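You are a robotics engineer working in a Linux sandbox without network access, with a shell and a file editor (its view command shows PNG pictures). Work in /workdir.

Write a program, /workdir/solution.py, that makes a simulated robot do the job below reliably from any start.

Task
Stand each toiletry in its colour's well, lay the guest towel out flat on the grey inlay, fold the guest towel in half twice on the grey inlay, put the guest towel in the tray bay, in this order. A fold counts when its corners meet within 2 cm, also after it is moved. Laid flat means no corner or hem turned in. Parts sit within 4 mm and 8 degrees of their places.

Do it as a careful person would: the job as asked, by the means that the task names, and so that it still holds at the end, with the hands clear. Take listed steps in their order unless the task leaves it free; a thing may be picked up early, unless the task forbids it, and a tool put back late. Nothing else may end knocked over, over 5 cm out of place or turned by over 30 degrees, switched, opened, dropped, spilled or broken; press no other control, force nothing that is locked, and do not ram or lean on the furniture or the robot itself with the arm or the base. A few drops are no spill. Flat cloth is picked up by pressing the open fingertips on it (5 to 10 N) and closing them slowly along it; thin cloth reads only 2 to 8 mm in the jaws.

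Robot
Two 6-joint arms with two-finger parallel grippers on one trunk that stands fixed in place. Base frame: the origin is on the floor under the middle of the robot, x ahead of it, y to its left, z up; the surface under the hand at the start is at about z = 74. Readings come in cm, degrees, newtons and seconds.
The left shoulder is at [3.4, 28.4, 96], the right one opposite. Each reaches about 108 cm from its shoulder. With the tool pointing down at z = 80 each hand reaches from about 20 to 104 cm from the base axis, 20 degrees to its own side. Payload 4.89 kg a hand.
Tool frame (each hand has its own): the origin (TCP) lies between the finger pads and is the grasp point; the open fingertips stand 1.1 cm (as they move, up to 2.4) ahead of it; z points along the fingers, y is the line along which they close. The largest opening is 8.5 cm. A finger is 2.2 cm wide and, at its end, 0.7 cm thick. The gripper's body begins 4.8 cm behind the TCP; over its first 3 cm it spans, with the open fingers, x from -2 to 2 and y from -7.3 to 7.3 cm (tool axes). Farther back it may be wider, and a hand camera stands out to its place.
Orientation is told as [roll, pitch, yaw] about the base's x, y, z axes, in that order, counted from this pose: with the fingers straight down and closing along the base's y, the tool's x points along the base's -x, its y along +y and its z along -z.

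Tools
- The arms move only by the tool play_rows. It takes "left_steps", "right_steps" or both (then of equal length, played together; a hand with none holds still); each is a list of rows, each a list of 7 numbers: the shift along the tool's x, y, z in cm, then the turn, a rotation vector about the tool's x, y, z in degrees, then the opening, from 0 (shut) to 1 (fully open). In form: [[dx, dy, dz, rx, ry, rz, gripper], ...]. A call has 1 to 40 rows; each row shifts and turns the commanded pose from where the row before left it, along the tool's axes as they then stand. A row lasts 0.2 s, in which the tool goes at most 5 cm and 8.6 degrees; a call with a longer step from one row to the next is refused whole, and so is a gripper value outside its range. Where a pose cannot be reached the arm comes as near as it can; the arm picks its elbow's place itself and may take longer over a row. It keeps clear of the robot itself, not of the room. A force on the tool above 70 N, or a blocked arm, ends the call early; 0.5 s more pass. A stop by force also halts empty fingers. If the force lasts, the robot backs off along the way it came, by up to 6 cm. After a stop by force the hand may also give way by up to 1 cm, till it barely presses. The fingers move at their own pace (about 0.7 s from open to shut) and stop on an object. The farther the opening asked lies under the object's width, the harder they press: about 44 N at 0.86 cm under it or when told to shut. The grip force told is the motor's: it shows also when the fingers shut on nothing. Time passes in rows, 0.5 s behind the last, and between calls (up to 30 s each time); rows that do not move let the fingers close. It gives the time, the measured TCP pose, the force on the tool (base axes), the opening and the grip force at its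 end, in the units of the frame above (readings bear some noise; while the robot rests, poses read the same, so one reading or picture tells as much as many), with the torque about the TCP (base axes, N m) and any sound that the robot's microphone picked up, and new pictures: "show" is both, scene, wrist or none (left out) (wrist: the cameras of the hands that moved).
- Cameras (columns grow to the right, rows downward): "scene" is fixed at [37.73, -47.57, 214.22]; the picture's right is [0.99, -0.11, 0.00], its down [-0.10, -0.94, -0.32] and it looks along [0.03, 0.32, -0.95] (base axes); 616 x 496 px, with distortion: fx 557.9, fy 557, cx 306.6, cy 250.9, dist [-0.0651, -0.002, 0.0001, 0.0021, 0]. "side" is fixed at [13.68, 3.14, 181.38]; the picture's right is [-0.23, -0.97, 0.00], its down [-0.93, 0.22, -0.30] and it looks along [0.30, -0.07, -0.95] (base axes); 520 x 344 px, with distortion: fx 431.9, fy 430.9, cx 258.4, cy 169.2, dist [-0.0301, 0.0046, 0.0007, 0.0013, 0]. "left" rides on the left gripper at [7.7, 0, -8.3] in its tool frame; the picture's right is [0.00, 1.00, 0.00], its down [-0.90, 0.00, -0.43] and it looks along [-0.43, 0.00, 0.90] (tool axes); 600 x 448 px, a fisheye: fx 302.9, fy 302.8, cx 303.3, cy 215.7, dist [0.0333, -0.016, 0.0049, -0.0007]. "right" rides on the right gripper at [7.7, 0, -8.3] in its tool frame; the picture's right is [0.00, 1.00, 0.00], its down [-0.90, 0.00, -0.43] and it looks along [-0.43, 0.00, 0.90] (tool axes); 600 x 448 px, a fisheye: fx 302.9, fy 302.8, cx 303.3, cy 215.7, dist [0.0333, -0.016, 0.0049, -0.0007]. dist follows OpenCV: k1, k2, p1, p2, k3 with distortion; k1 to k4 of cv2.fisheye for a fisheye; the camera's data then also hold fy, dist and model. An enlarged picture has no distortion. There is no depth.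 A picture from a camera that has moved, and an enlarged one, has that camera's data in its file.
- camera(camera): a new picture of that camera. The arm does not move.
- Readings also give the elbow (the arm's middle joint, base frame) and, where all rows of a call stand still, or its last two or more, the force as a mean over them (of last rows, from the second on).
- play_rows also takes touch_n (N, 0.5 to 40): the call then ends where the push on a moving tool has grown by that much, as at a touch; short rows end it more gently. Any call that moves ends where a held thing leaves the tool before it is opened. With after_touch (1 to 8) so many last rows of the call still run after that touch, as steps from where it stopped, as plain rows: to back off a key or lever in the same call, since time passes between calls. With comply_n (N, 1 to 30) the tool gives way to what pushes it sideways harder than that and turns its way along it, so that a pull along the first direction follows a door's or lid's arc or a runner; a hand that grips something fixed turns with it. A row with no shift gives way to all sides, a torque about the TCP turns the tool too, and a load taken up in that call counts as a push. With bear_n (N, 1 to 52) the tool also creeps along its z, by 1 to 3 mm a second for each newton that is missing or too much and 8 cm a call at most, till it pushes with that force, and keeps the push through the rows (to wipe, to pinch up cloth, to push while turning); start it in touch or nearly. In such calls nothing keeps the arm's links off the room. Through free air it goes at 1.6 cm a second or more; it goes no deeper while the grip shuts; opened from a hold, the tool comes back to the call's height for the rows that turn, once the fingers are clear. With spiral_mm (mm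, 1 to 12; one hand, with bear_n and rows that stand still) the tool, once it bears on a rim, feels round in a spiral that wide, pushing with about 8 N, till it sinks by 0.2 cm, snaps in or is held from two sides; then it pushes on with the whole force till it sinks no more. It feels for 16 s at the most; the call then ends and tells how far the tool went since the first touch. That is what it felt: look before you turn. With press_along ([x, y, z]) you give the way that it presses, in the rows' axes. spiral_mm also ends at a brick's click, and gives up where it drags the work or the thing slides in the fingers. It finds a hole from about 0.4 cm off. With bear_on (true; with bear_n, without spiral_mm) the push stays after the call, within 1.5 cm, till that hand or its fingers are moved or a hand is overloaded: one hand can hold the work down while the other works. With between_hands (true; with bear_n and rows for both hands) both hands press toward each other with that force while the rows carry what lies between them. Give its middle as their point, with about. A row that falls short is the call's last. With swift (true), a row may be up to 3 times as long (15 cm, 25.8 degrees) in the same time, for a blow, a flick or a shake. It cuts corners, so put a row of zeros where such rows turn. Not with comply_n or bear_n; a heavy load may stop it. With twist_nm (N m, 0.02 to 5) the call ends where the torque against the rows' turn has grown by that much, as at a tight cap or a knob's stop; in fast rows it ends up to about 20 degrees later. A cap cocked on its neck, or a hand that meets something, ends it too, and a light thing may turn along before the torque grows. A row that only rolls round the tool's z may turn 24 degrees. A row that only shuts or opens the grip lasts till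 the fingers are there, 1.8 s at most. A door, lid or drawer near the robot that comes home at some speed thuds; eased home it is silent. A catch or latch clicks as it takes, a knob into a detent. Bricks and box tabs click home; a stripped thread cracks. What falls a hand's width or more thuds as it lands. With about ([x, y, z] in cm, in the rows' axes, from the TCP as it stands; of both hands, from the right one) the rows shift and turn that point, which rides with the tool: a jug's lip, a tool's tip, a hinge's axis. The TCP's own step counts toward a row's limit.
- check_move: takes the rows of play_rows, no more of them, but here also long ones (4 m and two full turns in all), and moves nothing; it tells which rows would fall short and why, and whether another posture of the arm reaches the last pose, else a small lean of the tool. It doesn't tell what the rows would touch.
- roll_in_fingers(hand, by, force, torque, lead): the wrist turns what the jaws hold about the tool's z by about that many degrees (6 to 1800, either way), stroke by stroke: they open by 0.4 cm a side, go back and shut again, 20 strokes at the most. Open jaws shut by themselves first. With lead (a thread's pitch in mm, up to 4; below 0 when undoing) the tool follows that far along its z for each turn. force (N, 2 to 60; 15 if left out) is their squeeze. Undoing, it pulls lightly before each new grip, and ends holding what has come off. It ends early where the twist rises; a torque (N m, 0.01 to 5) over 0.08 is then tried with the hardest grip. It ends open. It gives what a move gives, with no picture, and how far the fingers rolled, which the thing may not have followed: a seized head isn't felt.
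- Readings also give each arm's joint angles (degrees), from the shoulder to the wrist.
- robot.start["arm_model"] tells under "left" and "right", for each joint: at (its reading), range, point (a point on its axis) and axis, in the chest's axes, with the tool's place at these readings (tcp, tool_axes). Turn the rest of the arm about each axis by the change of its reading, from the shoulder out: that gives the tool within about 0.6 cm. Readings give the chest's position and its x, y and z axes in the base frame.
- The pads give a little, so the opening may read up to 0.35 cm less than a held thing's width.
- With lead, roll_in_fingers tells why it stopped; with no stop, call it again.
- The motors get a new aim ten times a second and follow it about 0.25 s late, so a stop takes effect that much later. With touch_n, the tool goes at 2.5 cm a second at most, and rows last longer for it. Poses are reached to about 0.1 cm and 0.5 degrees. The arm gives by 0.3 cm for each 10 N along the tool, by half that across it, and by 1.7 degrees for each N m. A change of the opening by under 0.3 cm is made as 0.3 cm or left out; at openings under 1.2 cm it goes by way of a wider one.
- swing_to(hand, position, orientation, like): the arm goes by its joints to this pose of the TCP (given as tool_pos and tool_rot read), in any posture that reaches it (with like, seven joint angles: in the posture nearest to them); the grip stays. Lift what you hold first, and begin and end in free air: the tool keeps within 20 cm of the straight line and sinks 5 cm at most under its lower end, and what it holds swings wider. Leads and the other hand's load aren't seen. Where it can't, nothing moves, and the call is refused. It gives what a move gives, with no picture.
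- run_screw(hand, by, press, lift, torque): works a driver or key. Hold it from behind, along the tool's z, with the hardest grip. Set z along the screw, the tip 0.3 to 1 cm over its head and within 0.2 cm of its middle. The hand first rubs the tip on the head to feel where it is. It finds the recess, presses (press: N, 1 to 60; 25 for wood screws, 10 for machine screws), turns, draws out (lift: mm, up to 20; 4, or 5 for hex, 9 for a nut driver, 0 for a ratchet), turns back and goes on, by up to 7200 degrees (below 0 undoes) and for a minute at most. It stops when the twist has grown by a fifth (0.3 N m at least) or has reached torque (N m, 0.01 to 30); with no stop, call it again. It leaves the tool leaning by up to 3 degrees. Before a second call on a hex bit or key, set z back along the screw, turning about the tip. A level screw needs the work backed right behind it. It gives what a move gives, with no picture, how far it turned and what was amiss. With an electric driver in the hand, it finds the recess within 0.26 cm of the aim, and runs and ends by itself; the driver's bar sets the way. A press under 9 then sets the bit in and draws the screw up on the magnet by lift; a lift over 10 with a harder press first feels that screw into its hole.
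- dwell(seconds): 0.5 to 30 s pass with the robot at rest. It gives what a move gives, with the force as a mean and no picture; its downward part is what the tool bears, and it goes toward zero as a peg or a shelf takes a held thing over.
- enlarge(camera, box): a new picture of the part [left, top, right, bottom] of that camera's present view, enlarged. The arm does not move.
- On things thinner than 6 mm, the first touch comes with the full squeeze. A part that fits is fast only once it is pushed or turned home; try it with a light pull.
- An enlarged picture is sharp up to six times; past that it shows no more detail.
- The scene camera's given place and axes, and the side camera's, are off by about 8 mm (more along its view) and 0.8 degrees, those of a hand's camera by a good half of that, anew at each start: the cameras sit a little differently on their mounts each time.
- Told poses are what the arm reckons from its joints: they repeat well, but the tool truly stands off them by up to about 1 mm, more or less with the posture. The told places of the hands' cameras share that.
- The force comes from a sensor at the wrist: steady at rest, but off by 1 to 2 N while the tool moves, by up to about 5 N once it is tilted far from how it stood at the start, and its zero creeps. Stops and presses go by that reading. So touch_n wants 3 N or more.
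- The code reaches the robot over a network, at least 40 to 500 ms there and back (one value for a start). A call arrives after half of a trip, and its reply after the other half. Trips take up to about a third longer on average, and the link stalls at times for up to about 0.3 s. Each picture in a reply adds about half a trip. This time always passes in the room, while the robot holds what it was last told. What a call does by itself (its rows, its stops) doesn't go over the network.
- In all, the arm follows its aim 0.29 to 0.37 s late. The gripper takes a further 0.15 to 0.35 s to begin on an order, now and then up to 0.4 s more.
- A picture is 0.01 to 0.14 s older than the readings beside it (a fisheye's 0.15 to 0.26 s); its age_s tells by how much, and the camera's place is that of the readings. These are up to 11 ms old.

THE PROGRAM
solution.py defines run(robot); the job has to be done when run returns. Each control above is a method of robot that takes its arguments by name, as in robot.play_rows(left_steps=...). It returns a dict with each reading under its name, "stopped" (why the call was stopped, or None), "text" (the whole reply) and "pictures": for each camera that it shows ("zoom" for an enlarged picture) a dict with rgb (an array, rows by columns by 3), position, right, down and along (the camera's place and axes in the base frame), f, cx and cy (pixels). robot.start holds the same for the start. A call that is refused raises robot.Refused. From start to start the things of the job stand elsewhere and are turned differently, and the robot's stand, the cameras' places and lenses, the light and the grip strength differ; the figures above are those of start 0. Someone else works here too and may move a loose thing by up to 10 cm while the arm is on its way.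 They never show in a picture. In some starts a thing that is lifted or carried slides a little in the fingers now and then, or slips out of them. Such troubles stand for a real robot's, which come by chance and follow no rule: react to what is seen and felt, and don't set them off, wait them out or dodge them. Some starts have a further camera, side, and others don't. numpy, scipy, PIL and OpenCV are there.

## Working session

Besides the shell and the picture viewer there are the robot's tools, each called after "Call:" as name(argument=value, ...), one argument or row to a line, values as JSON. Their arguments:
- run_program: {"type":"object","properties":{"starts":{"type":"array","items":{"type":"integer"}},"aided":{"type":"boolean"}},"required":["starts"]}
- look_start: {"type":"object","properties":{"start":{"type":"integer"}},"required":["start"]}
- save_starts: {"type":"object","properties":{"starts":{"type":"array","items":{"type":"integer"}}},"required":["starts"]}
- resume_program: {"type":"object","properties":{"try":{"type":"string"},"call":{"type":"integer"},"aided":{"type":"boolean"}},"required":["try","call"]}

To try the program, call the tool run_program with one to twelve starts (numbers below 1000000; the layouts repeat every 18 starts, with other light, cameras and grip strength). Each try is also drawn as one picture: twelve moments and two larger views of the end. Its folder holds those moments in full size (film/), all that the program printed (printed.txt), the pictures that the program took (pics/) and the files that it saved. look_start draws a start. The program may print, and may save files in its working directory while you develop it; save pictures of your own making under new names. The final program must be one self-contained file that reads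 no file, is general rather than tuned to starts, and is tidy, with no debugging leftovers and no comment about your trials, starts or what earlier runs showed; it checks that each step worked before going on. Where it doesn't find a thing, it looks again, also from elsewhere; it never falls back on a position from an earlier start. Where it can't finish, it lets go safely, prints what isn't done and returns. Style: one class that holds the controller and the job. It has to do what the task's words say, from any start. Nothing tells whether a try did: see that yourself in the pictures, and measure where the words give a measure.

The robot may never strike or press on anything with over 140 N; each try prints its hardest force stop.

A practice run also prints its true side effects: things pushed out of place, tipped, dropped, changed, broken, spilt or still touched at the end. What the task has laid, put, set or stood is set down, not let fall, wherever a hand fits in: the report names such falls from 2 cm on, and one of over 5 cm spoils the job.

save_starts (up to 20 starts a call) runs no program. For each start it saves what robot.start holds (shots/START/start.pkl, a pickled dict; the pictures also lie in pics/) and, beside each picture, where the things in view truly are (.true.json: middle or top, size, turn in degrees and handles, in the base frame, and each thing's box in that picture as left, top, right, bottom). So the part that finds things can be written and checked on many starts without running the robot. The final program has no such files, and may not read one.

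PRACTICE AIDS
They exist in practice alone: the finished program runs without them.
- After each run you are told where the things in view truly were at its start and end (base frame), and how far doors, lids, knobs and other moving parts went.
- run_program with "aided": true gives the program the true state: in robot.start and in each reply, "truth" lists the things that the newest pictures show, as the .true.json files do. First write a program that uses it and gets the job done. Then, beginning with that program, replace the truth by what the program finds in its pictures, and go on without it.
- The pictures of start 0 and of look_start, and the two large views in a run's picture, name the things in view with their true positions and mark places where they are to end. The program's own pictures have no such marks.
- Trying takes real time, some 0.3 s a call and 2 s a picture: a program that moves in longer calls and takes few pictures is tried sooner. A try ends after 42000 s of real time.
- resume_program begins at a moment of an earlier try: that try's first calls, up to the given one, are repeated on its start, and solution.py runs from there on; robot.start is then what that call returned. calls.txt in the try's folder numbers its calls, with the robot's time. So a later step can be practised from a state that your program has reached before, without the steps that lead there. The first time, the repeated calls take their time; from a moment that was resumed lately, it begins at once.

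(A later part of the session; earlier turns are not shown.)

```bash
cd /workdir/dev; ls; wc -l p*.py w_*.py; cat w_e.py; cat w_dev.py; cat mk.sh
```

```text
base0.py
c1.py
c4.py
cal0_left.npy
cal0_right.npy
cam.py
ck.sh
e1.py
e7.py
ed.py
fa.py
fb.py
gv.py
lg.sh
lib_g.py
mk.sh
mont.py
off.py
old
old_p3.txt
p0_head.py
p1_find.py
p2_bottles.py
p3_towel.py
show.sh
sm.py
sv.py
t1.py
t2.py
t3.py
t4.py
t5.py
t6.py
t7.py
t8.py
t_board.py
t_f2.py
t_f3.py
t_fold.py
t_heaps.py
t_ins.py
t_roll.py
t_seat.py
truth.py
tv.py
vv.py
w_a.py
w_b.py
w_c.py
w_collect.py
w_d.py
w_dev.py
w_e.py
w_f.py
w_g.py
w_k.py
w_p.py
w_u.py
w_v.py
w_x.py
zc.py
zr.py
   481 p0_head.py
   244 p1_find.py
   334 p2_bottles.py
   383 p3_towel.py
     7 w_a.py
     4 w_b.py
    24 w_c.py
    20 w_collect.py
    45 w_d.py
    81 w_dev.py
    64 w_e.py
    37 w_f.py
    58 w_g.py
    14 w_k.py
    26 w_p.py
     4 w_u.py
    21 w_v.py
    24 w_x.py
  1871 total
import json
MAXLAYS = 999
CYCLES, LIMIT, BOTTLES = 6, 9500, True
def true(h, D, tag):
    C = h.scene(tag)
    if C is None: C = np.array(h.T['guest towel']['own_corners']) - h.origin
    D[tag] = C.round(2).tolist(); D['n_' + tag] = h.n; return C
def pat(h, spots, layers):
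    h.opening.update(dict.fromkeys(spots, 1.5))
    h.travel({k: h.fingertips_at(k, raised(p, LAYER * layers + 2.2), attitude(-45 * SIDE[k])) for k, p in spots.items()})
    h.play({k: [[0] * 6 + [1.5]] * 14 for k in spots}, bear_n=5)
    h.shift(spots, 6 * UP, speed=10)
def peel(h, D, quad, layers, corner):
    inward = unit(quad.mean(axis=0) - quad[corner]); hand = 'left' if quad[corner][1] > -10 else 'right'
    depth, opening, lean = D['peel'] = [(3.3, 3.9, -2), (5.5, 2.8, 0)][h.rng.integers(2)]
    h.stand_aside(OTHER[hand])
    try: h.pinch({hand: h.cloth_grasp(quad[corner] + depth * inward, inward, np.array([1., -SIDE[hand]]), lean)}, opening, layers)
    except RuntimeError: pass
    D['peel_w'] = h.width(hand); h.check_hold([hand]); h.trail_out(hand); true(h, D, 'peeled'); D['peel_w2'] = h.width(hand)
    h.move({hand: ([-2, 14 * SIDE[hand], 20], h.pose(hand)[1])}, {hand: ([4, -2 * SIDE[hand], 6], h.pose(hand)[1])}, speed=12); h.release([hand])
def cycle(h, D):
    R = [(2.5, 5), (4, 2.5), (3, 0)]; pick = lambda n: int(h.rng.integers(n))
    D.update(r1=R[pick(3)], r2=R[pick(3)], lean=[0, -12][pick(2)], high=[8, 6][pick(2)], pats=[0, 0, pick(2) or not BOTTLES], t0=h.reading['t'], lays0=h.lays)
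    flat = h.spread_towel(); D['t1'] = h.reading['t']; D['lays'] = h.lays - D['lays0']; true(h, D, 'flat0')
    if D['pats'][0]:
        pat(h, {'left': flat[FAR_LEFT] + [-2, -1.8], 'right': flat[FAR_RIGHT] + [-2, 1.8]}, 1); flat = h.measure_towel(FLAT, 1)
    C = true(h, D, 'flat'); D['quad0'] = flat.round(2).tolist()
    o = D['order'] = [int(np.argmin(span(C[:, :2], flat[i]))) for i in (NEAR_LEFT, NEAR_RIGHT, FAR_RIGHT, FAR_LEFT)]
    right, left = (h.stripe_ends(*flat[e])[:, 1].mean() for e in (FIRST_FOLD.edge, FIRST_FOLD.onto))
    flat = h.take_edge(FIRST_FOLD, flat); D['w1'] = [h.width(k) for k in HANDS]; true(h, D, 'pinch1'); D['ptips1'] = [h.fingertips(k).round(2).tolist() for k in HANDS]
    h.tag = (D, '1'); h.fold_over(FIRST_FOLD, flat, -0.9, *D['r1']); true(h, D, 'one0')
    if D['pats'][1]: pat(h, {'left': flat[NEAR_LEFT] + [1.3, -2], 'right': flat[FAR_LEFT] + [-3, -2]}, 2)
    half = h.measure_towel(HALVED, 2.5); C = true(h, D, 'one'); D['quad1'] = half.round(2).tolist(); h.next = (half, 2, NEAR_LEFT)
    misses = right + 0.2 - h.stripe_ends(*flat[FIRST_FOLD.onto])[:, 1]; D['misses'] = misses.round(2).tolist()
    if max(abs(C[o[1], 1] - C[o[0], 1]), abs(C[o[2], 1] - C[o[3], 1])) > 1.6: return
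    half = h.take_edge(SECOND_FOLD, half); D['w2'] = [h.width(k) for k in HANDS]
    near, far = h.stripe_ends(*half[FIRST_FOLD.onto])[:, 1] + misses / 2; D['shift'] = near - far
    h.tag = (D, '2'); h.fold_over(SECOND_FOLD, half, near - far - 0.2, *D['r2']); true(h, D, 'two0')
    if D['pats'][2]: pat(h, {'left': half[NEAR_LEFT] + [2, -2]}, 4)
    quad = h.measure_towel(QUARTERED, 2.5); true(h, D, 'two'); D['quad2'] = quad.round(2).tolist(); h.next = (quad, 4, NEAR_LEFT)
    h.tag = (D, '3'); h.next = None; h.stow(quad, D['lean'], D['high']); C = true(h, D, 'bay')
    h.see_towel(h.look_from(right=(-9, -41, 24, 90, 18)) + h.look_from(right=(8, -36, 24, 90, 18)), 2.6); print('END')
    O = h.outline(); h.next = (O[np.argmax(O @ rectangle([0, 0], 1).T, axis=0)], 4, FAR_LEFT)
def release(h, *a):
    if getattr(h, 'tag', None):
        (D, k), h.tag = h.tag, None; D['tips' + k] = [h.fingertips(j).round(2).tolist() for j in HANDS]; D['wend' + k] = [h.width(j) for j in HANDS]; true(h, D, 'held' + k)
    Housekeeper.release(h, *a)
Dev.release = release
def lay_out(h, c):
    h.lays += 1; assert time.time() - h.t0 < LIMIT + 600; Housekeeper.lay_out(h, c)
Dev.lay_out = lay_out
def main(h):
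    h.rng = np.random.default_rng(int(abs(sum(h.robot.start['left_tool_pos'])) * 100))
    if not h.seated:
        h.calibrate(30)
        if BOTTLES: h.stand_toiletries()
        else: h.survey(); h.seated = set(TOILETRIES)
    for k in range(CYCLES):
        D = {}; h.next = None; h.relays = h.variety = 0
        h.attempt(cycle, h, D); h.tag = None; h.free_hands()
        last = time.time() - h.t0 > LIMIT
        if h.next and not last: h.attempt(peel, h, D, *h.next); h.free_hands()
        print('DATA', json.dumps(D))
        if last: break


import pickle, time, traceback, builtins, base64
np.set_printoptions(precision=2, suppress=True, linewidth=250)
def print(*a):
    with open('log.txt', 'a') as f: builtins.print(*a, file=f)
def f1(x, n=1): return ','.join(('%.*f' % (n, v)) for v in np.ravel(x))
NAMES={'green':'lip balm pot','yellow':'sun lotion flask','purple':'bath salts jar','pink':'hand cream flask','blue':'mouthwash flask','orange':'bath oil flask'}
MAXLAYS = 5
class Dev(Housekeeper):
    n = 0; T = {}; calls = 0; t0 = time.time(); fails = 0
    def where(self):
        return '>'.join([f.name for f in traceback.extract_stack()[:-2] if hasattr(Housekeeper, f.name) and f.name not in ('attempt', 'move', 'play') and f.lineno < Dev.where.__code__.co_firstlineno][-3:])
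    def look(self, hand):
        r = self.robot.camera(camera=hand); p = r['pictures'][hand]; self.calls += 1
        for t in r.get('truth') or []: self.T[t['name']] = t
        self.n += 1
        pickle.dump(dict(hand=hand, pic={k: x for k, x in p.items() if k != 'rgb'}, png=cv2.imencode('.png', p['rgb'])[1], reading={k: x for k, x in self.reading.items() if k != 'pictures'}, origin=self.origin, mount=self.mount_error, grey=self.grey, truth=r.get('truth'), arm=self.robot.start['arm_model'], where=self.where(),
                         state=dict(tray=self.tray, seated=self.seated), board=np.packbits(self.board)), open('v%03d.pkl' % self.n, 'wb'))
        tw = [t for t in r.get('truth') or [] if t['name'] == 'guest towel']
        print('  #%d V%d' % (self.calls, self.n), hand, self.where())
        if tw and len(self.seated) == 6: self.true_towel(tw[0])
        return self.view_of(hand, p)
    def true_towel(self, t, tag=''):
        C = np.array(t['own_corners']) - self.origin; s = 'TRUE %s %s top %.1f open %s' % (tag, ' | '.join(f1(c) for c in C), t['top_z'] - 74, t['lies_open'])
        if s != getattr(self, 'lasts', ''): print(s, {k: x for k, x in t.items() if k not in ('name', 'centre', 'top_z', 'own_corners', 'lies_open', 'corners', 'box')} or '')
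        self.lasts = s; return C
    def scene(self, tag=''):
        r = self.robot.camera(camera='scene'); self.calls += 1; self.n += 1
        cv2.imwrite('s%03d.png' % self.n, r['pictures']['scene']['rgb'][..., ::-1]); print('  #%d S%d' % (self.calls, self.n), tag)
        tw = [t for t in r.get('truth') or [] if t['name'] == 'guest towel']
        if tw: return self.true_towel(tw[0], tag)
    def play(self, rows, **o):
        s = super().play(rows, **o); self.calls += (len(next(iter(rows.values()))) + 39) // 40
        print('  #%d t%.0f' % (self.calls, self.reading['t']), self.where(), *['%s %s/%s F%s w%.2f/%.0f' % (h[0].upper(), f1(self.pose(h)[0]), f1(self.coordinates(h, *self.pose(h))[3:], 0), f1(self.force(h), 0), self.width(h), self.reading[h + '_finger_force']) for h in rows], (s or '')[:90], *[l for l in self.reading['text'].splitlines() if 'sound' in l or 'spiral' in l or 'felt' in l or 'heard' in l or 'short' in l or 'reach' in l])
        return s
    def err(self, b):
        t = self.T.get(NAMES[b.name])
        return '' if not t else 'err %s tilt %s/%.0f' % (f1(b.foot + b.axis * TOILETRIES[b.name].height / 2 + self.origin - t['centre'], 2), t.get('tilt'), np.degrees(np.arccos(min(b.axis[2], 1))))
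    def survey(self):
        super().survey()
        print('SURVEY tray', self.tray, sorted(self.seated), *['%s %s' % (n, self.err(b)) for n, b in self.bottles.items() if n not in self.seated], 'real %.0f' % (time.time() - self.t0))
    def take(self, plan, *a):
        print('TAKE', plan.hand, plan.bottle, '->', plan.goal.foot, plan.goal.axis, 'cost %.1f' % plan.cost, plan.slack)
        super().take(plan, *a); print('TOOK', self.err(self.carried(plan.hand)))
    def glimpse(self, hand):
        g = super().glimpse(hand); print('GLIMPSE', g - self.held[hand].foot, self.err(self.carried(hand))); return g
    def let_go(self, hand):
        b = self.carried(hand); print('LETGO', b.name, b.foot, 'well', b.foot - self.well(b.name)); super().let_go(hand)
    def towel_corners(self):
        c = super().towel_corners(); print('SEEN area %.0f' % (self.towel.sum() * CELL ** 2), ' | '.join('%s %.0f f%.1f s%.1f' % (f1(k.tip), bearing(k.inward), k.flaw, k.short_hem_right) for k in c)); return c
    def squared(self, *a):
        q = super().squared(*a); O = self.outline(); W = rectangle([0, 0], 1)
        tips = O[np.argmax(O @ W.T, axis=0)] + .16 * W; shape = map_polygon(tips)
        print('SQUARED', q is not None, 'sides', f1(span(tips, np.roll(tips, -1, axis=0))), 'out %.1f in %.1f' % (distance_from(shape)[self.towel].max(), distance_from(~shape)[~self.towel].max())); return q
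    def release(self, *a):
        if len(self.seated) == 6: print('TIPS', *[f1(self.fingertips(k)) for k in HANDS])
        super().release(*a)
    lays = 0
    def lay_out(self, c):
        self.lays += 1; assert self.lays <= MAXLAYS; super().lay_out(c)
    def tension(self):
        t = super().tension(); print('TENSION %.1f at %.1f' % (t, span(self.pose('left')[0], self.pose('right')[0]))); return t
    def attempt(self, step, *a, **o):
        ok = super().attempt(step, *a, **o)
        if not ok: self.fails += 1; print('FAILED', step.__name__)
        return ok
def run(robot):
    h = Dev(robot); ok = None
    if STATE and robot.start['t'] > 1:
        if 'left_tool_pos' not in robot.start: raise SystemExit('resume at a move')
        import zlib
        _, call, d = min(((abs(t - robot.start['t']) + 5 * span(robot.start[{'L': 'left', 'R': 'right'}[k] + '_tool_pos'] - d['origin'], p), c, d) for d in pickle.loads(zlib.decompress(base64.b64decode(STATE))) for c, t, k, p in d['moves']), key=lambda x: x[0])
        robot.start['arm_model'] = d['arm']; d['call'] = call; h.source = d['run']; print('RESUMED', d['run'], call, _)
        h.origin, h.mount_error, h.grey, h.tray = d['origin'], d['mount'], d['grey'], d['state']['tray']
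        if 'board' in d: h.board = np.unpackbits(d['board'])[:h.board.size].reshape(MAP_SHAPE) > 0
        h.seated = set(TOILETRIES); h.bottles = {n: Bottle(n, h.well(n), UP) for n in h.seated}; h.calls = d['call']
        h.opening = {k: 0 if h.reading[k + '_finger_force'] > 5 else min(h.width(k), OPEN) for k in HANDS}
    try: ok = main(h)
    except Exception: print(traceback.format_exc()); builtins.print(traceback.format_exc()[-200:])
    builtins.print(ok, 'fails', h.fails, 'real %.0f' % (time.time() - h.t0))
#!/bin/bash
# mk.sh X [RUN ...]: RUN = run prefixes whose calibrations are embedded for resume_program (resume at a move call)
cd /workdir; cat dev/p[0-9]_*.py dev/w_dev.py dev/w_$1.py > solution.py; shift
python3 - "$@" <<'PY' >> solution.py
import sys,pickle,glob,base64,re,zlib
S=[]
for a in sys.argv[1:]:
  for r in glob.glob('/workdir/runs/%s*'%a):
    d=pickle.load(open(sorted(glob.glob(r+'/v*.pkl'))[-1],'rb'))
    d={k:d[k] for k in ('origin','mount','grey','state','arm','board') if k in d}; d['run']=r.split('/')[-1]
    d['moves']=[(int(c),int(t),h,[float(x) for x in p.split(',')]) for c,t,h,p in re.findall(r'#(\d+) t(\d+) \S+ ([LR]) ([-\d.,]+)/',open(r+'/log.txt').read())]
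    S.append(d)
print('STATE =',base64.b64encode(zlib.compress(pickle.dumps(S))) if S else None)
PY
python3 -c "import solution"; date
```

```bash
cd /workdir/dev; cat p0_head.py
```

```text
"""Stands the toiletries in their wells, then spreads, folds and stows the guest towel.

Lengths are in cm, angles in degrees, forces in newtons. Places are told in the table frame: the
base's axes, with the origin on the middle of the grey inlay. A pose is a pair (place, tool axes).
"""
from collections import namedtuple
from itertools import product
from types import SimpleNamespace

import cv2
import numpy as np
from scipy import ndimage
from scipy.optimize import least_squares, minimize
from scipy.spatial.transform import Rotation

# The robot.
HANDS = ("left", "right")
SIDE = {"left": 1, "right": -1}
OTHER = {"left": "right", "right": "left"}
OPEN = 8.5
ROW_SECONDS = 0.2
UP = np.array([0.0, 0.0, 1.0])
FINGERS_DOWN = np.diag([-1.0, 1.0, -1.0])
CAMERA_BOX = np.array(list(product((6.0, 7.5, 9.0, 10.2), (-2.2, -0.7, 0.7, 2.2), (-7.6, -9.6, -11.6))))

# The work station.
TABLE_HEIGHT = 74.0
INLAY_HALF = np.array([19.0, 25.0])
FRONT_EDGE, LEFT_WALL, RIGHT_WALL = -22.0, 55.5, -61.5
SILL_X, SILL_Z = 24.0, 55.0
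BOARD_TOP = 0.9

# Maps of the table top: rows run along x, columns along y.
CELL = 0.2
MAP_CORNER = np.array([-30.0, -64.0])
MAP_SHAPE = (380, 610)
PATCH = 160
CIRCLE = np.array([(np.cos(angle), np.sin(angle)) for angle in np.radians(np.arange(0, 360, 15))])

# The toiletries. A colour is a hue, its spread, and its least strength before grey and before wood.
Colour = namedtuple("Colour", "hue spread on_grey on_wood")
Kind = namedtuple("Kind", "radius height colour")
TOILETRIES = {
    "green": Kind(1.5, 4.8, Colour(-136, 30, 0.17, 0.17)),
    "yellow": Kind(1.2, 7.2, Colour(-80, 12, 0.30, 0.55)),
    "purple": Kind(1.8, 5.6, Colour(58, 24, 0.17, 0.17)),
    "pink": Kind(1.3, 6.8, Colour(8, 22, 0.13, 0.15)),
    "blue": Kind(1.6, 7.0, Colour(143, 28, 0.22, 0.18)),
    "orange": Kind(1.4, 7.6, Colour(-47, 18, 0.30, 0.60)),
}
CAP_HEIGHT, CAP_SHARE = 1.5, 0.58
LABEL_BELOW_SHOULDER = np.array([2.35, 0.5])
SQUEEZE, RELEASE_SLACK = 0.9, 1.2
Bottle = namedtuple("Bottle", "name foot axis")

# The tray, from its middle. The wells lie along its x in the order of TOILETRIES.
TRAY_HALF, TRAY_TOP, TRAY_FLOOR = np.array([15.0, 13.5]), 2.2, 0.6
WELL_X = {name: 4.9 * (index - 2.5) for index, name in enumerate(TOILETRIES)}
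WELL_Y, WELL_PLAY, TAG_Y, TAG_HALF = -8.5, 0.08, -11.9, np.array([1.0, 1.3])
BAY_Y, BAY_HALF = 3.4, np.array([14.3, 9.4])
OVER_WELLS = (-1, -48, 20, 90, 24)

# The towel.
TOWEL_LONG, LAYER, HEAP_HEIGHT = 45.0, 0.6, 7.0
HEM_DEPTH, TIP_DEPTH, HEM_OPENING, PINCH_FORCE = 2.8, 3.3, 3.9, 10
CLEAN = 1.2
TOWEL_COLOUR = Colour(3, 24, 0.16, 0.16)
Corner = namedtuple("Corner", "tip inward hems flaw short_hem_right")
NEAR_RIGHT, FAR_RIGHT, FAR_LEFT, NEAR_LEFT = range(4)
Grasp = namedtuple("Grasp", "spot axes inward slant")

# The rectangles that the towel makes, and how both hands take and lay its edge for each fold.
Lie = namedtuple("Lie", "layers size play")
FLAT, HALVED, QUARTERED = Lie(1, (29.3, 44.6), 1.2), Lie(2, (30.0, 21.5), 1.6), Lie(4, (14.9, 22.2), 1.6)
Fold = namedtuple("Fold", "lie edge onto inset depth opening lean overhang end_lean")
FIRST_FOLD = Fold(FLAT, [NEAR_RIGHT, FAR_RIGHT], [NEAR_LEFT, FAR_LEFT], 1.3, 2.8, 3.9, 8, 2.85, 0)
SECOND_FOLD = Fold(HALVED, [FAR_LEFT, FAR_RIGHT], [NEAR_LEFT, NEAR_RIGHT], 1.8, -3.2, 4.6, -10, -3.3, 25)
CREASE_DEPTH, CREASE_OPENING, CREASE_LEAN = 3.5, 5.0, 25


def unit(vector):
    vector = np.asarray(vector, float)
    return vector / (np.linalg.norm(vector, axis=-1, keepdims=True) + 1e-12)


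def span(a, b):
    return np.linalg.norm(np.subtract(a, b), axis=-1)


def wrap(angle, period=360):
    return (angle + period / 2) % period - period / 2


def bearing(vector):
    return np.degrees(np.arctan2(vector[1], vector[0]))


def turn(axis, angle):
    return Rotation.from_rotvec(unit(axis) * np.radians(angle)).as_matrix()


def raised(points, height):
    """Points of the table's plane, put at a height."""
    points = np.asarray(points, float)[..., :2]
    return np.concatenate([points, np.full_like(points[..., :1], height)], -1)


def attitude(yaw=0.0, pitch=0.0):
    """Tool axes: fingers down, swung toward the hand's camera by pitch, then turned by yaw."""
    return turn(UP, yaw) @ turn([0, 1, 0], pitch) @ FINGERS_DOWN


def tip_ahead(opening):
    """How far the fingertips stand ahead of the TCP."""
    return np.sqrt(5.75 ** 2 - (opening / 2 - 0.57) ** 2) - 3.3


def rectangle(middle, half):
    return np.array([[-1, -1], [1, -1], [1, 1], [-1, 1]]) * half + middle


def placed(frame, points):
    """Table places of points that are given in a frame (x, y, yaw)."""
    return np.asarray(points) @ turn(UP, frame[2])[:2, :2].T + frame[:2]


def to_cells(points):
    return (np.asarray(points)[..., :2] - MAP_CORNER) / CELL


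def from_cells(cells):
    return np.asarray(cells) * CELL + MAP_CORNER


def map_value(grid, points):
    cells = np.clip(np.rint(to_cells(points)).astype(int), 0, np.subtract(MAP_SHAPE, 1))
    return grid[cells[..., 0], cells[..., 1]]


def map_polygon(points):
    """The convex hull of the points as a mask on the map."""
    hull = cv2.convexHull(np.rint(to_cells(points).reshape(-1, 2)[:, ::-1] * 16).astype(np.int32))
    return cv2.fillConvexPoly(np.zeros(MAP_SHAPE, np.uint8), hull, 1, shift=4) > 0


def distance_from(mask):
    return cv2.distanceTransform(np.uint8(~mask), cv2.DIST_L2, 5) * CELL


def grown(mask, by):
    """A mask on the map, widened or (below zero) narrowed."""
    return distance_from(mask) <= by if by >= 0 else distance_from(~mask) > -by


def largest_part(mask):
    labels, count = ndimage.label(mask)
    return labels == 1 + np.argmax(np.bincount(labels.ravel())[1:]) if count else mask


def sample(image, pixels):
    flat = pixels.reshape(-1, pixels.shape[-2], 2).astype(np.float32)
    values = cv2.remap(image, flat, None, cv2.INTER_LINEAR)
    return values.reshape(pixels.shape[:-1] + image.shape[2:])


def tint(rgb):
    """Hue and strength of colours that are told relative to the inlay's grey."""
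    red, green, blue = np.moveaxis(np.log(np.maximum(rgb, 1e-3)), -1, 0)
    return np.degrees(np.arctan2(blue - green, red - green)), np.hypot(red - green, blue - green)


def descend(cost, start, steps):
    """The nearest minimum of a cost, sought with first steps of the given sizes."""
    simplex = np.vstack([np.zeros(len(steps)), np.eye(len(steps))])
    options = dict(initial_simplex=simplex, xatol=0.06, fatol=np.inf, maxfev=200)
    return start + steps * minimize(lambda x: cost(start + steps * x), simplex[0],
                                    method="Nelder-Mead", options=options).x


def require(condition, complaint):
    """Ends the present step, which its caller may try anew."""
    if not condition:
        raise RuntimeError(complaint)


class Housekeeper:
    """The controller of both arms, and the job."""

    def __init__(self, robot):
        self.robot = robot
        self.reading = robot.start
        hands_middle = np.mean([robot.start[hand + "_tool_pos"] for hand in HANDS], axis=0)
        self.origin = raised(hands_middle, TABLE_HEIGHT)
        self.opening = {hand: OPEN for hand in HANDS}
        self.mount_error = {hand: np.zeros(6) for hand in HANDS}
        self.grey = {hand: np.full(3, 170.0) for hand in HANDS}
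        self.map_points = from_cells(np.moveaxis(np.indices(MAP_SHAPE), 0, -1))
        self.towel = np.zeros(MAP_SHAPE, bool)
        self.stripes = np.zeros(MAP_SHAPE, bool)
        self.board = np.zeros(MAP_SHAPE, bool)
        self.clutter = np.zeros(MAP_SHAPE, bool)
        self.inlay = map_polygon(rectangle([0, 0], INLAY_HALF))
        self.tray = None
        self.bottles = {}
        self.seated = set()
        self.held = dict.fromkeys(HANDS)
        self.slant = dict.fromkeys(HANDS, 0.0)
        self.setbacks = dict.fromkeys(TOILETRIES, 0)
        self.relays = self.variety = 0
        self.chance = np.random.default_rng(0)

    # ---------------------------------------------------------------- moving

    def pose(self, hand):
        axes = Rotation.from_euler("xyz", self.reading[hand + "_tool_rot"], degrees=True)
        return self.reading[hand + "_tool_pos"] - self.origin, axes.as_matrix() @ FINGERS_DOWN

    def width(self, hand):
        return self.reading[hand + "_grip_width"]

    def force(self, hand):
        return np.array(self.reading[hand + "_wrist_force"])

    def arm(self, hand, place, axes):
        """The arm's posture for a pose: heading, stretch, wrist angles and the wrist's housings."""
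        base = np.add(self.robot.start["arm_model"][hand]["point"][0],
                      self.reading["chest position"]) - self.origin
        wrist = place - 24.2 * axes[:, 2]
        offset = np.arcsin(13.4 / max(span(wrist[:2], base[:2]), 14.0))
        heading = bearing(wrist - base) + SIDE[hand] * np.degrees(offset)
        across = turn(UP, heading)[:, 1]
        ahead = unit(np.cross(axes[:, 2], across))
        knee = wrist - 10.0 * ahead
        outward = SIDE[hand] * across
        housings = np.array([wrist, knee, knee + 13.4 * outward])
        x, y, z = housings.T
        return SimpleNamespace(
            heading=heading,
            stretch=span(housings[2], base),
            bend=np.degrees(np.arcsin(np.clip(axes[:, 2] @ outward, -1, 1))),
            roll=np.degrees(np.arctan2(-axes[:, 1] @ ahead, -axes[:, 0] @ ahead)),
            housings=housings,
            wall=np.min([LEFT_WALL - y, y - RIGHT_WALL, np.maximum(SILL_X - x, SILL_Z - z)]))

    def coordinates(self, hand, place, axes):
        """A pose as place, lean and yaw; between such, the wrist stays inside its range."""
        place = np.asarray(place, float)
        lean = unit(np.cross(-UP, axes[:, 2])) * np.arccos(np.clip(-axes[2, 2], -1, 1))
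        yaw = bearing(Rotation.from_rotvec(-lean).apply(-axes[:, 0]))
        heading = self.arm(hand, place, axes).heading
        return np.array([*place, *np.degrees(lean[:2]), heading + wrap(yaw - heading)])

    @staticmethod
    def pose_at(coordinates):
        lean = Rotation.from_rotvec(np.radians([*coordinates[3:5], 0.0])).as_matrix()
        return coordinates[:3], lean @ attitude(coordinates[5])

    def play(self, rows, **options):
        """Plays rows whose last number is the opening in cm. Returns why they stopped, if so."""
        for first in range(0, len(next(iter(rows.values()))), 40):
            steps = {hand + "_steps": [[*map(float, row[:6]), float(row[6]) / OPEN]
                                       for row in rows[hand][first:first + 40]] for hand in rows}
            self.reading = self.robot.play_rows(**steps, **options)
            if self.reading["stopped"]:
                break
        return self.reading["stopped"]

    def move(self, *waypoints, speed=22.0, smooth=2, **options):
        """Goes through waypoints, each a dict of poses by hand. Tells whether a touch ended it."""
        hands = list(waypoints[0])
        path = [np.array([self.coordinates(hand, *self.pose(hand)) for hand in hands])]
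        for waypoint in waypoints:
            require(all(self.arm(hand, *waypoint[hand]).wall > 6.2 for hand in hands), "a wall is in the way")
            goal = np.array([self.coordinates(hand, *waypoint[hand]) for hand in hands])
            count = max(span(goal[:, :3], path[-1][:, :3]).max() / (speed * ROW_SECONDS),
                        span(goal[:, 3:], path[-1][:, 3:]).max() / 7.5, 1)
            path += list(np.linspace(path[-1], goal, int(np.ceil(count)) + 1)[1:])
        path = path[:1] * (smooth - 1) + path + path[-1:] * (smooth - 1)
        path = [np.mean(path[i:i + smooth], axis=0) for i in range(len(path) - smooth + 1)]
        rows = {hand: [] for hand in hands}
        while len(path) > 1:
            steps = [self.step(self.pose_at(a), self.pose_at(b)) for a, b in zip(*path[:2])]
            if max(np.linalg.norm(step[3:]) for step in steps) > 8.5:
                path.insert(1, (path[0] + path[1]) / 2)
                continue
            path.pop(0)
            for hand, step in zip(hands, steps):
                rows[hand].append([*step, self.opening[hand]])
        stopped = self.play(rows, **options)
        require(not stopped or "touch_n" in options and "left the tool" not in stopped, stopped)
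        for hand in [] if stopped else hands:
            miss = self.step(self.pose(hand), waypoints[-1][hand])
            require(span(miss[:3], 0) < 1.8 and span(miss[3:], 0) < 5, f"the {hand} arm fell short")
        return bool(stopped)

    @staticmethod
    def step(start, end):
        turning = Rotation.from_matrix(start[1].T @ end[1]).as_rotvec()
        return np.array([*(start[1].T @ (end[0] - start[0])), *np.degrees(turning)])

    def shift(self, hands, by, **options):
        poses = {hand: self.pose(hand) for hand in hands}
        return self.move({hand: (place + by, axes) for hand, (place, axes) in poses.items()},
                         **options)

    def grip(self, hands, opening, rows=1):
        steps = {hand: [[0] * 6 + [width] for width in
                        np.linspace(self.opening[hand], opening, rows + 1)[1:]] for hand in hands}
        self.opening.update(dict.fromkeys(hands, opening))
        self.play(steps)

    def rest(self, rows=2):
        self.play({hand: [[0] * 6 + [self.opening[hand]]] * rows for hand in HANDS})

    @staticmethod
    def gripper_shape(opening):
        """Points on the gripper in the tool frame, by finger, section and point."""
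        tip, half = tip_ahead(opening), opening / 2
        cuts = np.array([(tip, 1.1, half, half + 0.75), (tip - 3.7, 1.15, half, half + 1.5),
                         (tip - 4.6, 1.95, half - 0.2, half + 3.1),
                         (-7.8, 2.0, 0.0, 5.6 + 0.4 * half), (-10.0, 3.6, 0.0, 4.6 + 0.3 * half),
                         (-22.0, 3.8, 0.0, 3.8)])
        z, wide, inner, outer = np.linspace(cuts[:-1], cuts[1:], 7).transpose(2, 1, 0)
        outline = list(product((-1, 0, 1), (0, 0.33, 0.67, 1)))
        return np.array([np.concatenate(
            [np.stack([x * wide, side * (inner + y * (outer - inner)), z], -1) for x, y in outline],
            axis=1) for side in (1, -1)])

    # ---------------------------------------------------------------- seeing

    def look(self, hand):
        return self.view_of(hand, self.robot.camera(camera=hand)["pictures"][hand])

    def view_of(self, hand, picture):
        """A picture with its camera's true place, what the fingers leave free, and true colours."""
        view = SimpleNamespace(hand=hand, picture=picture)
        self.mount(view, self.mount_error[hand])
        raw = cv2.GaussianBlur(picture["rgb"].astype(np.float32), (0, 0), 0.7) + 4
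        free = np.zeros(raw.shape[:2], np.uint8)
        cv2.circle(free, (int(picture["cx"]), int(picture["cy"])), 335, 1, -1)
        place, axes = self.pose(hand)
        free[int(self.project(view, place + axes @ [3.7, 0, -6.0])[1]):] = 0
        for finger in self.gripper_shape(self.width(hand)):
            for section in finger[:3]:
                pixels = self.project(view, place + section @ axes.T).astype(np.int32)
                cv2.fillConvexPoly(free, cv2.convexHull(pixels), 0)
        view.free = cv2.erode(free, np.ones((7, 7)), borderValue=0).astype(np.float32)
        inlay = np.mgrid[-17:17:0.5, -23:20:0.5].transpose(1, 2, 0)
        pixels = self.project(view, raised(inlay, 0))
        colours = sample(raw, pixels)[sample(view.free, pixels) > 0.99]
        colours = colours[colours.min(axis=1) > 60]
        redness = np.log(colours[:, 0] / colours[:, 1])
        if len(colours) > 600 and np.percentile(redness, 8) < 0.12:
            self.grey[hand] = np.median(colours[redness < np.percentile(redness, 8) + 0.05], axis=0)
        view.rgb = (raw / self.grey[hand]).astype(np.float32)
        behind = self.locate(view, np.indices(free.shape[::-1]).T, 0)
        on_grey = (np.abs(behind[..., :2]) < INLAY_HALF - 0.4).all(axis=-1)
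        on_grey |= map_value(grown(self.board, -1), behind)
        view.colours = {name: self.likeness(view.rgb, kind.colour, on_grey) * view.free
                        for name, kind in TOILETRIES.items()}
        return view

    @staticmethod
    def likeness(rgb, colour, on_grey=True):
        """From 0 to 1, how well pixels agree with a colour."""
        hue, strength = tint(rgb)
        least = np.where(on_grey, colour.on_grey, colour.on_wood).astype(np.float32)
        return (np.clip((colour.spread - np.abs(wrap(hue - colour.hue))) / 6 + 0.5, 0, 1)
                * np.clip(2.5 * strength / least - 2, 0, 1) * (rgb.max(axis=-1) > 0.16))

    def mount(self, view, error):
        told = np.column_stack([view.picture[key] for key in ("right", "down", "along")])
        view.place = view.picture["position"] + told @ error[:3] - self.origin
        view.axes = told @ Rotation.from_rotvec(np.radians(error[3:])).as_matrix()

    @staticmethod
    def project(view, points):
        lens = view.picture
        local = (points - view.place) @ view.axes
        off_axis = np.hypot(local[..., 0], local[..., 1]) + 1e-9
        angle = np.minimum(np.arctan2(off_axis, local[..., 2]), 1.5)
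        scale = angle * np.polyval([*lens["dist"][::-1], 1], angle ** 2) / off_axis
        return (lens["cx"], lens["cy"]) + local[..., :2] * scale[..., None] * (lens["f"], lens["fy"])

    @staticmethod
    def locate(view, pixels, height):
        """Where the rays of pixels meet a level plane."""
        lens = view.picture
        flat = (np.asarray(pixels, float) - (lens["cx"], lens["cy"])) / (lens["f"], lens["fy"])
        angle = bent = np.linalg.norm(flat, axis=-1, keepdims=True) + 1e-9
        for _ in range(5):
            angle = bent / np.polyval([*lens["dist"][::-1], 1], angle ** 2)
        rays = np.concatenate([flat / bent * np.sin(angle), np.cos(angle)], -1) @ view.axes.T
        return view.place + rays * (height - view.place[2]) / np.minimum(rays[..., 2:], -1e-3)

    def top_view(self, views, height):
        """The map's colours, each from the steepest view of it, and the mask of what is seen."""
        points = raised(self.map_points, height)
        rgb, best = np.ones(MAP_SHAPE + (3,), np.float32), np.full(MAP_SHAPE, 0.5)
        for view in views:
            pixels = self.project(view, points)
            steep = unit(view.place - points)[..., 2] * (sample(view.free, pixels) > 0.99)
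            rgb[steep > best] = sample(view.rgb, pixels)[steep > best]
            best = np.maximum(best, steep)
        return rgb, best > 0.5

    def find_inlay(self, views):
        """Moves the origin to the grey rectangle in the wood. Tells whether there is one."""
        rgb, seen = self.top_view(views, 0)
        warmth = np.clip(np.log(rgb[..., 0] / rgb[..., 2]) - 0.22, -0.2, 0.2)
        warmth *= seen & (rgb.min(axis=-1) > 0.3)
        inner = np.pad(np.zeros(np.rint(2 * INLAY_HALF / CELL).astype(int) - 20), 10,
                       constant_values=-1)
        pattern = np.pad(inner, 10, constant_values=1).astype(np.float32)
        match = cv2.filter2D(warmth, -1, pattern / np.abs(pattern).sum(),
                             borderType=cv2.BORDER_CONSTANT)
        if match.max() < 0.05:
            return False
        self.origin = self.origin + raised(self.map_points[match == match.max()][0], 0)
        return True

    def inlay_edges(self, view, middle, yaw, reach):
        """Pixels on the inlay's rim, each with that side's normal and the pixels per cm across."""
        found = []
        across = np.arange(-reach - 0.8, reach + 0.81, 0.05)
        for normal in np.array([[1, 0], [-1, 0], [0, 1], [0, -1]]):
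            length = INLAY_HALF @ np.abs(normal[::-1]) - 1
            along = np.arange(-length, length, 0.1)[:, None, None] * normal[::-1]
            points = raised(normal * INLAY_HALF + along + across[:, None] * normal, 0)
            pixels = self.project(view, points @ turn(UP, yaw).T + raised(middle, 0))
            colours = ndimage.uniform_filter1d(sample(view.rgb, pixels), 5, axis=0)[2::5]
            slopes = ndimage.gaussian_filter1d(colours[..., 0] - colours[..., 2], 3, order=1)
            for line, colour, slope in zip(pixels[2::5], colours, slopes):
                k = 16 + np.argmax(slope[16:-16])
                if colour[k - 14:k + 15].min() < 0.25 or slope[k] <= max(slope[k - 1], slope[k + 1]):
                    continue
                red, green, blue = np.log(colour[k + 10] / colour[k - 10])
                if red - blue > 0.25 and 0.3 < (green - blue) / (red - blue) < 0.9 > abs(green) * 3:
                    low, peak, high = slope[k - 1:k + 2]
                    stride = line[k + 1] - line[k]
                    pixel = line[k] + stride * (high - low) / (4 * peak - 2 * low - 2 * high)
                    found.append([*pixel, *normal, np.linalg.norm(stride) / 0.05])
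        return np.reshape(found, (-1, 5))

    def fit_mount(self, views):
        """Fits a hand camera's mounting error and the inlay's middle to the inlay's rim."""
        def misfit(guess):
            parts = [guess[:6], guess[9:]]
            for view, edge in zip(views, edges):
                self.mount(view, guess[:6])
                points = self.locate(view, edge[:, :2], 0) - raised(guess[6:8], 0)
                out = ((points @ turn(UP, guess[8]))[:, :2] * edge[:, 2:4]).sum(axis=1)
                parts.append((out - np.abs(edge[:, 2:4]) @ INLAY_HALF) * edge[:, 4] - guess[9])
            return np.concatenate(parts)

        best = np.zeros(10)
        for reach in (2.2, 0.6):
            for view in views:
                self.mount(view, best[:6])
            edges = [self.inlay_edges(view, best[6:8], best[8], reach) for view in views]
            fit = least_squares(misfit, best, loss="soft_l1", f_scale=0.3)
            best = fit.x
        require(len(fit.fun) > 200 and np.median(np.abs(fit.fun)) < 0.8, "the inlay is not clear")
        return best[:6], best[6:8]

    def calibrate(self, height):
        """Finds the inlay, and from several views of it how the cameras sit on the hands."""
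        def both_look(x, y, z, yaw, pitch):
            self.move({hand: ([x, side * y, z], attitude(side * yaw, pitch))
                       for hand, side in SIDE.items()})
            return [self.look(hand) for hand in HANDS]

        views = both_look(0, 20, height, 0, 15)
        require(self.find_inlay(views), "the inlay is not in sight")
        for station in ((-1, 17, 26, 70, 35), (-12, 18, 16, 0, 10), (-1, 21, 26, -80, 10)):
            views += both_look(*station)
        middles = []
        for hand in HANDS:
            self.mount_error[hand], middle = self.fit_mount([v for v in views if v.hand == hand])
            middles.append(middle)
        self.origin = self.origin + raised(np.mean(middles, axis=0), 0)
```

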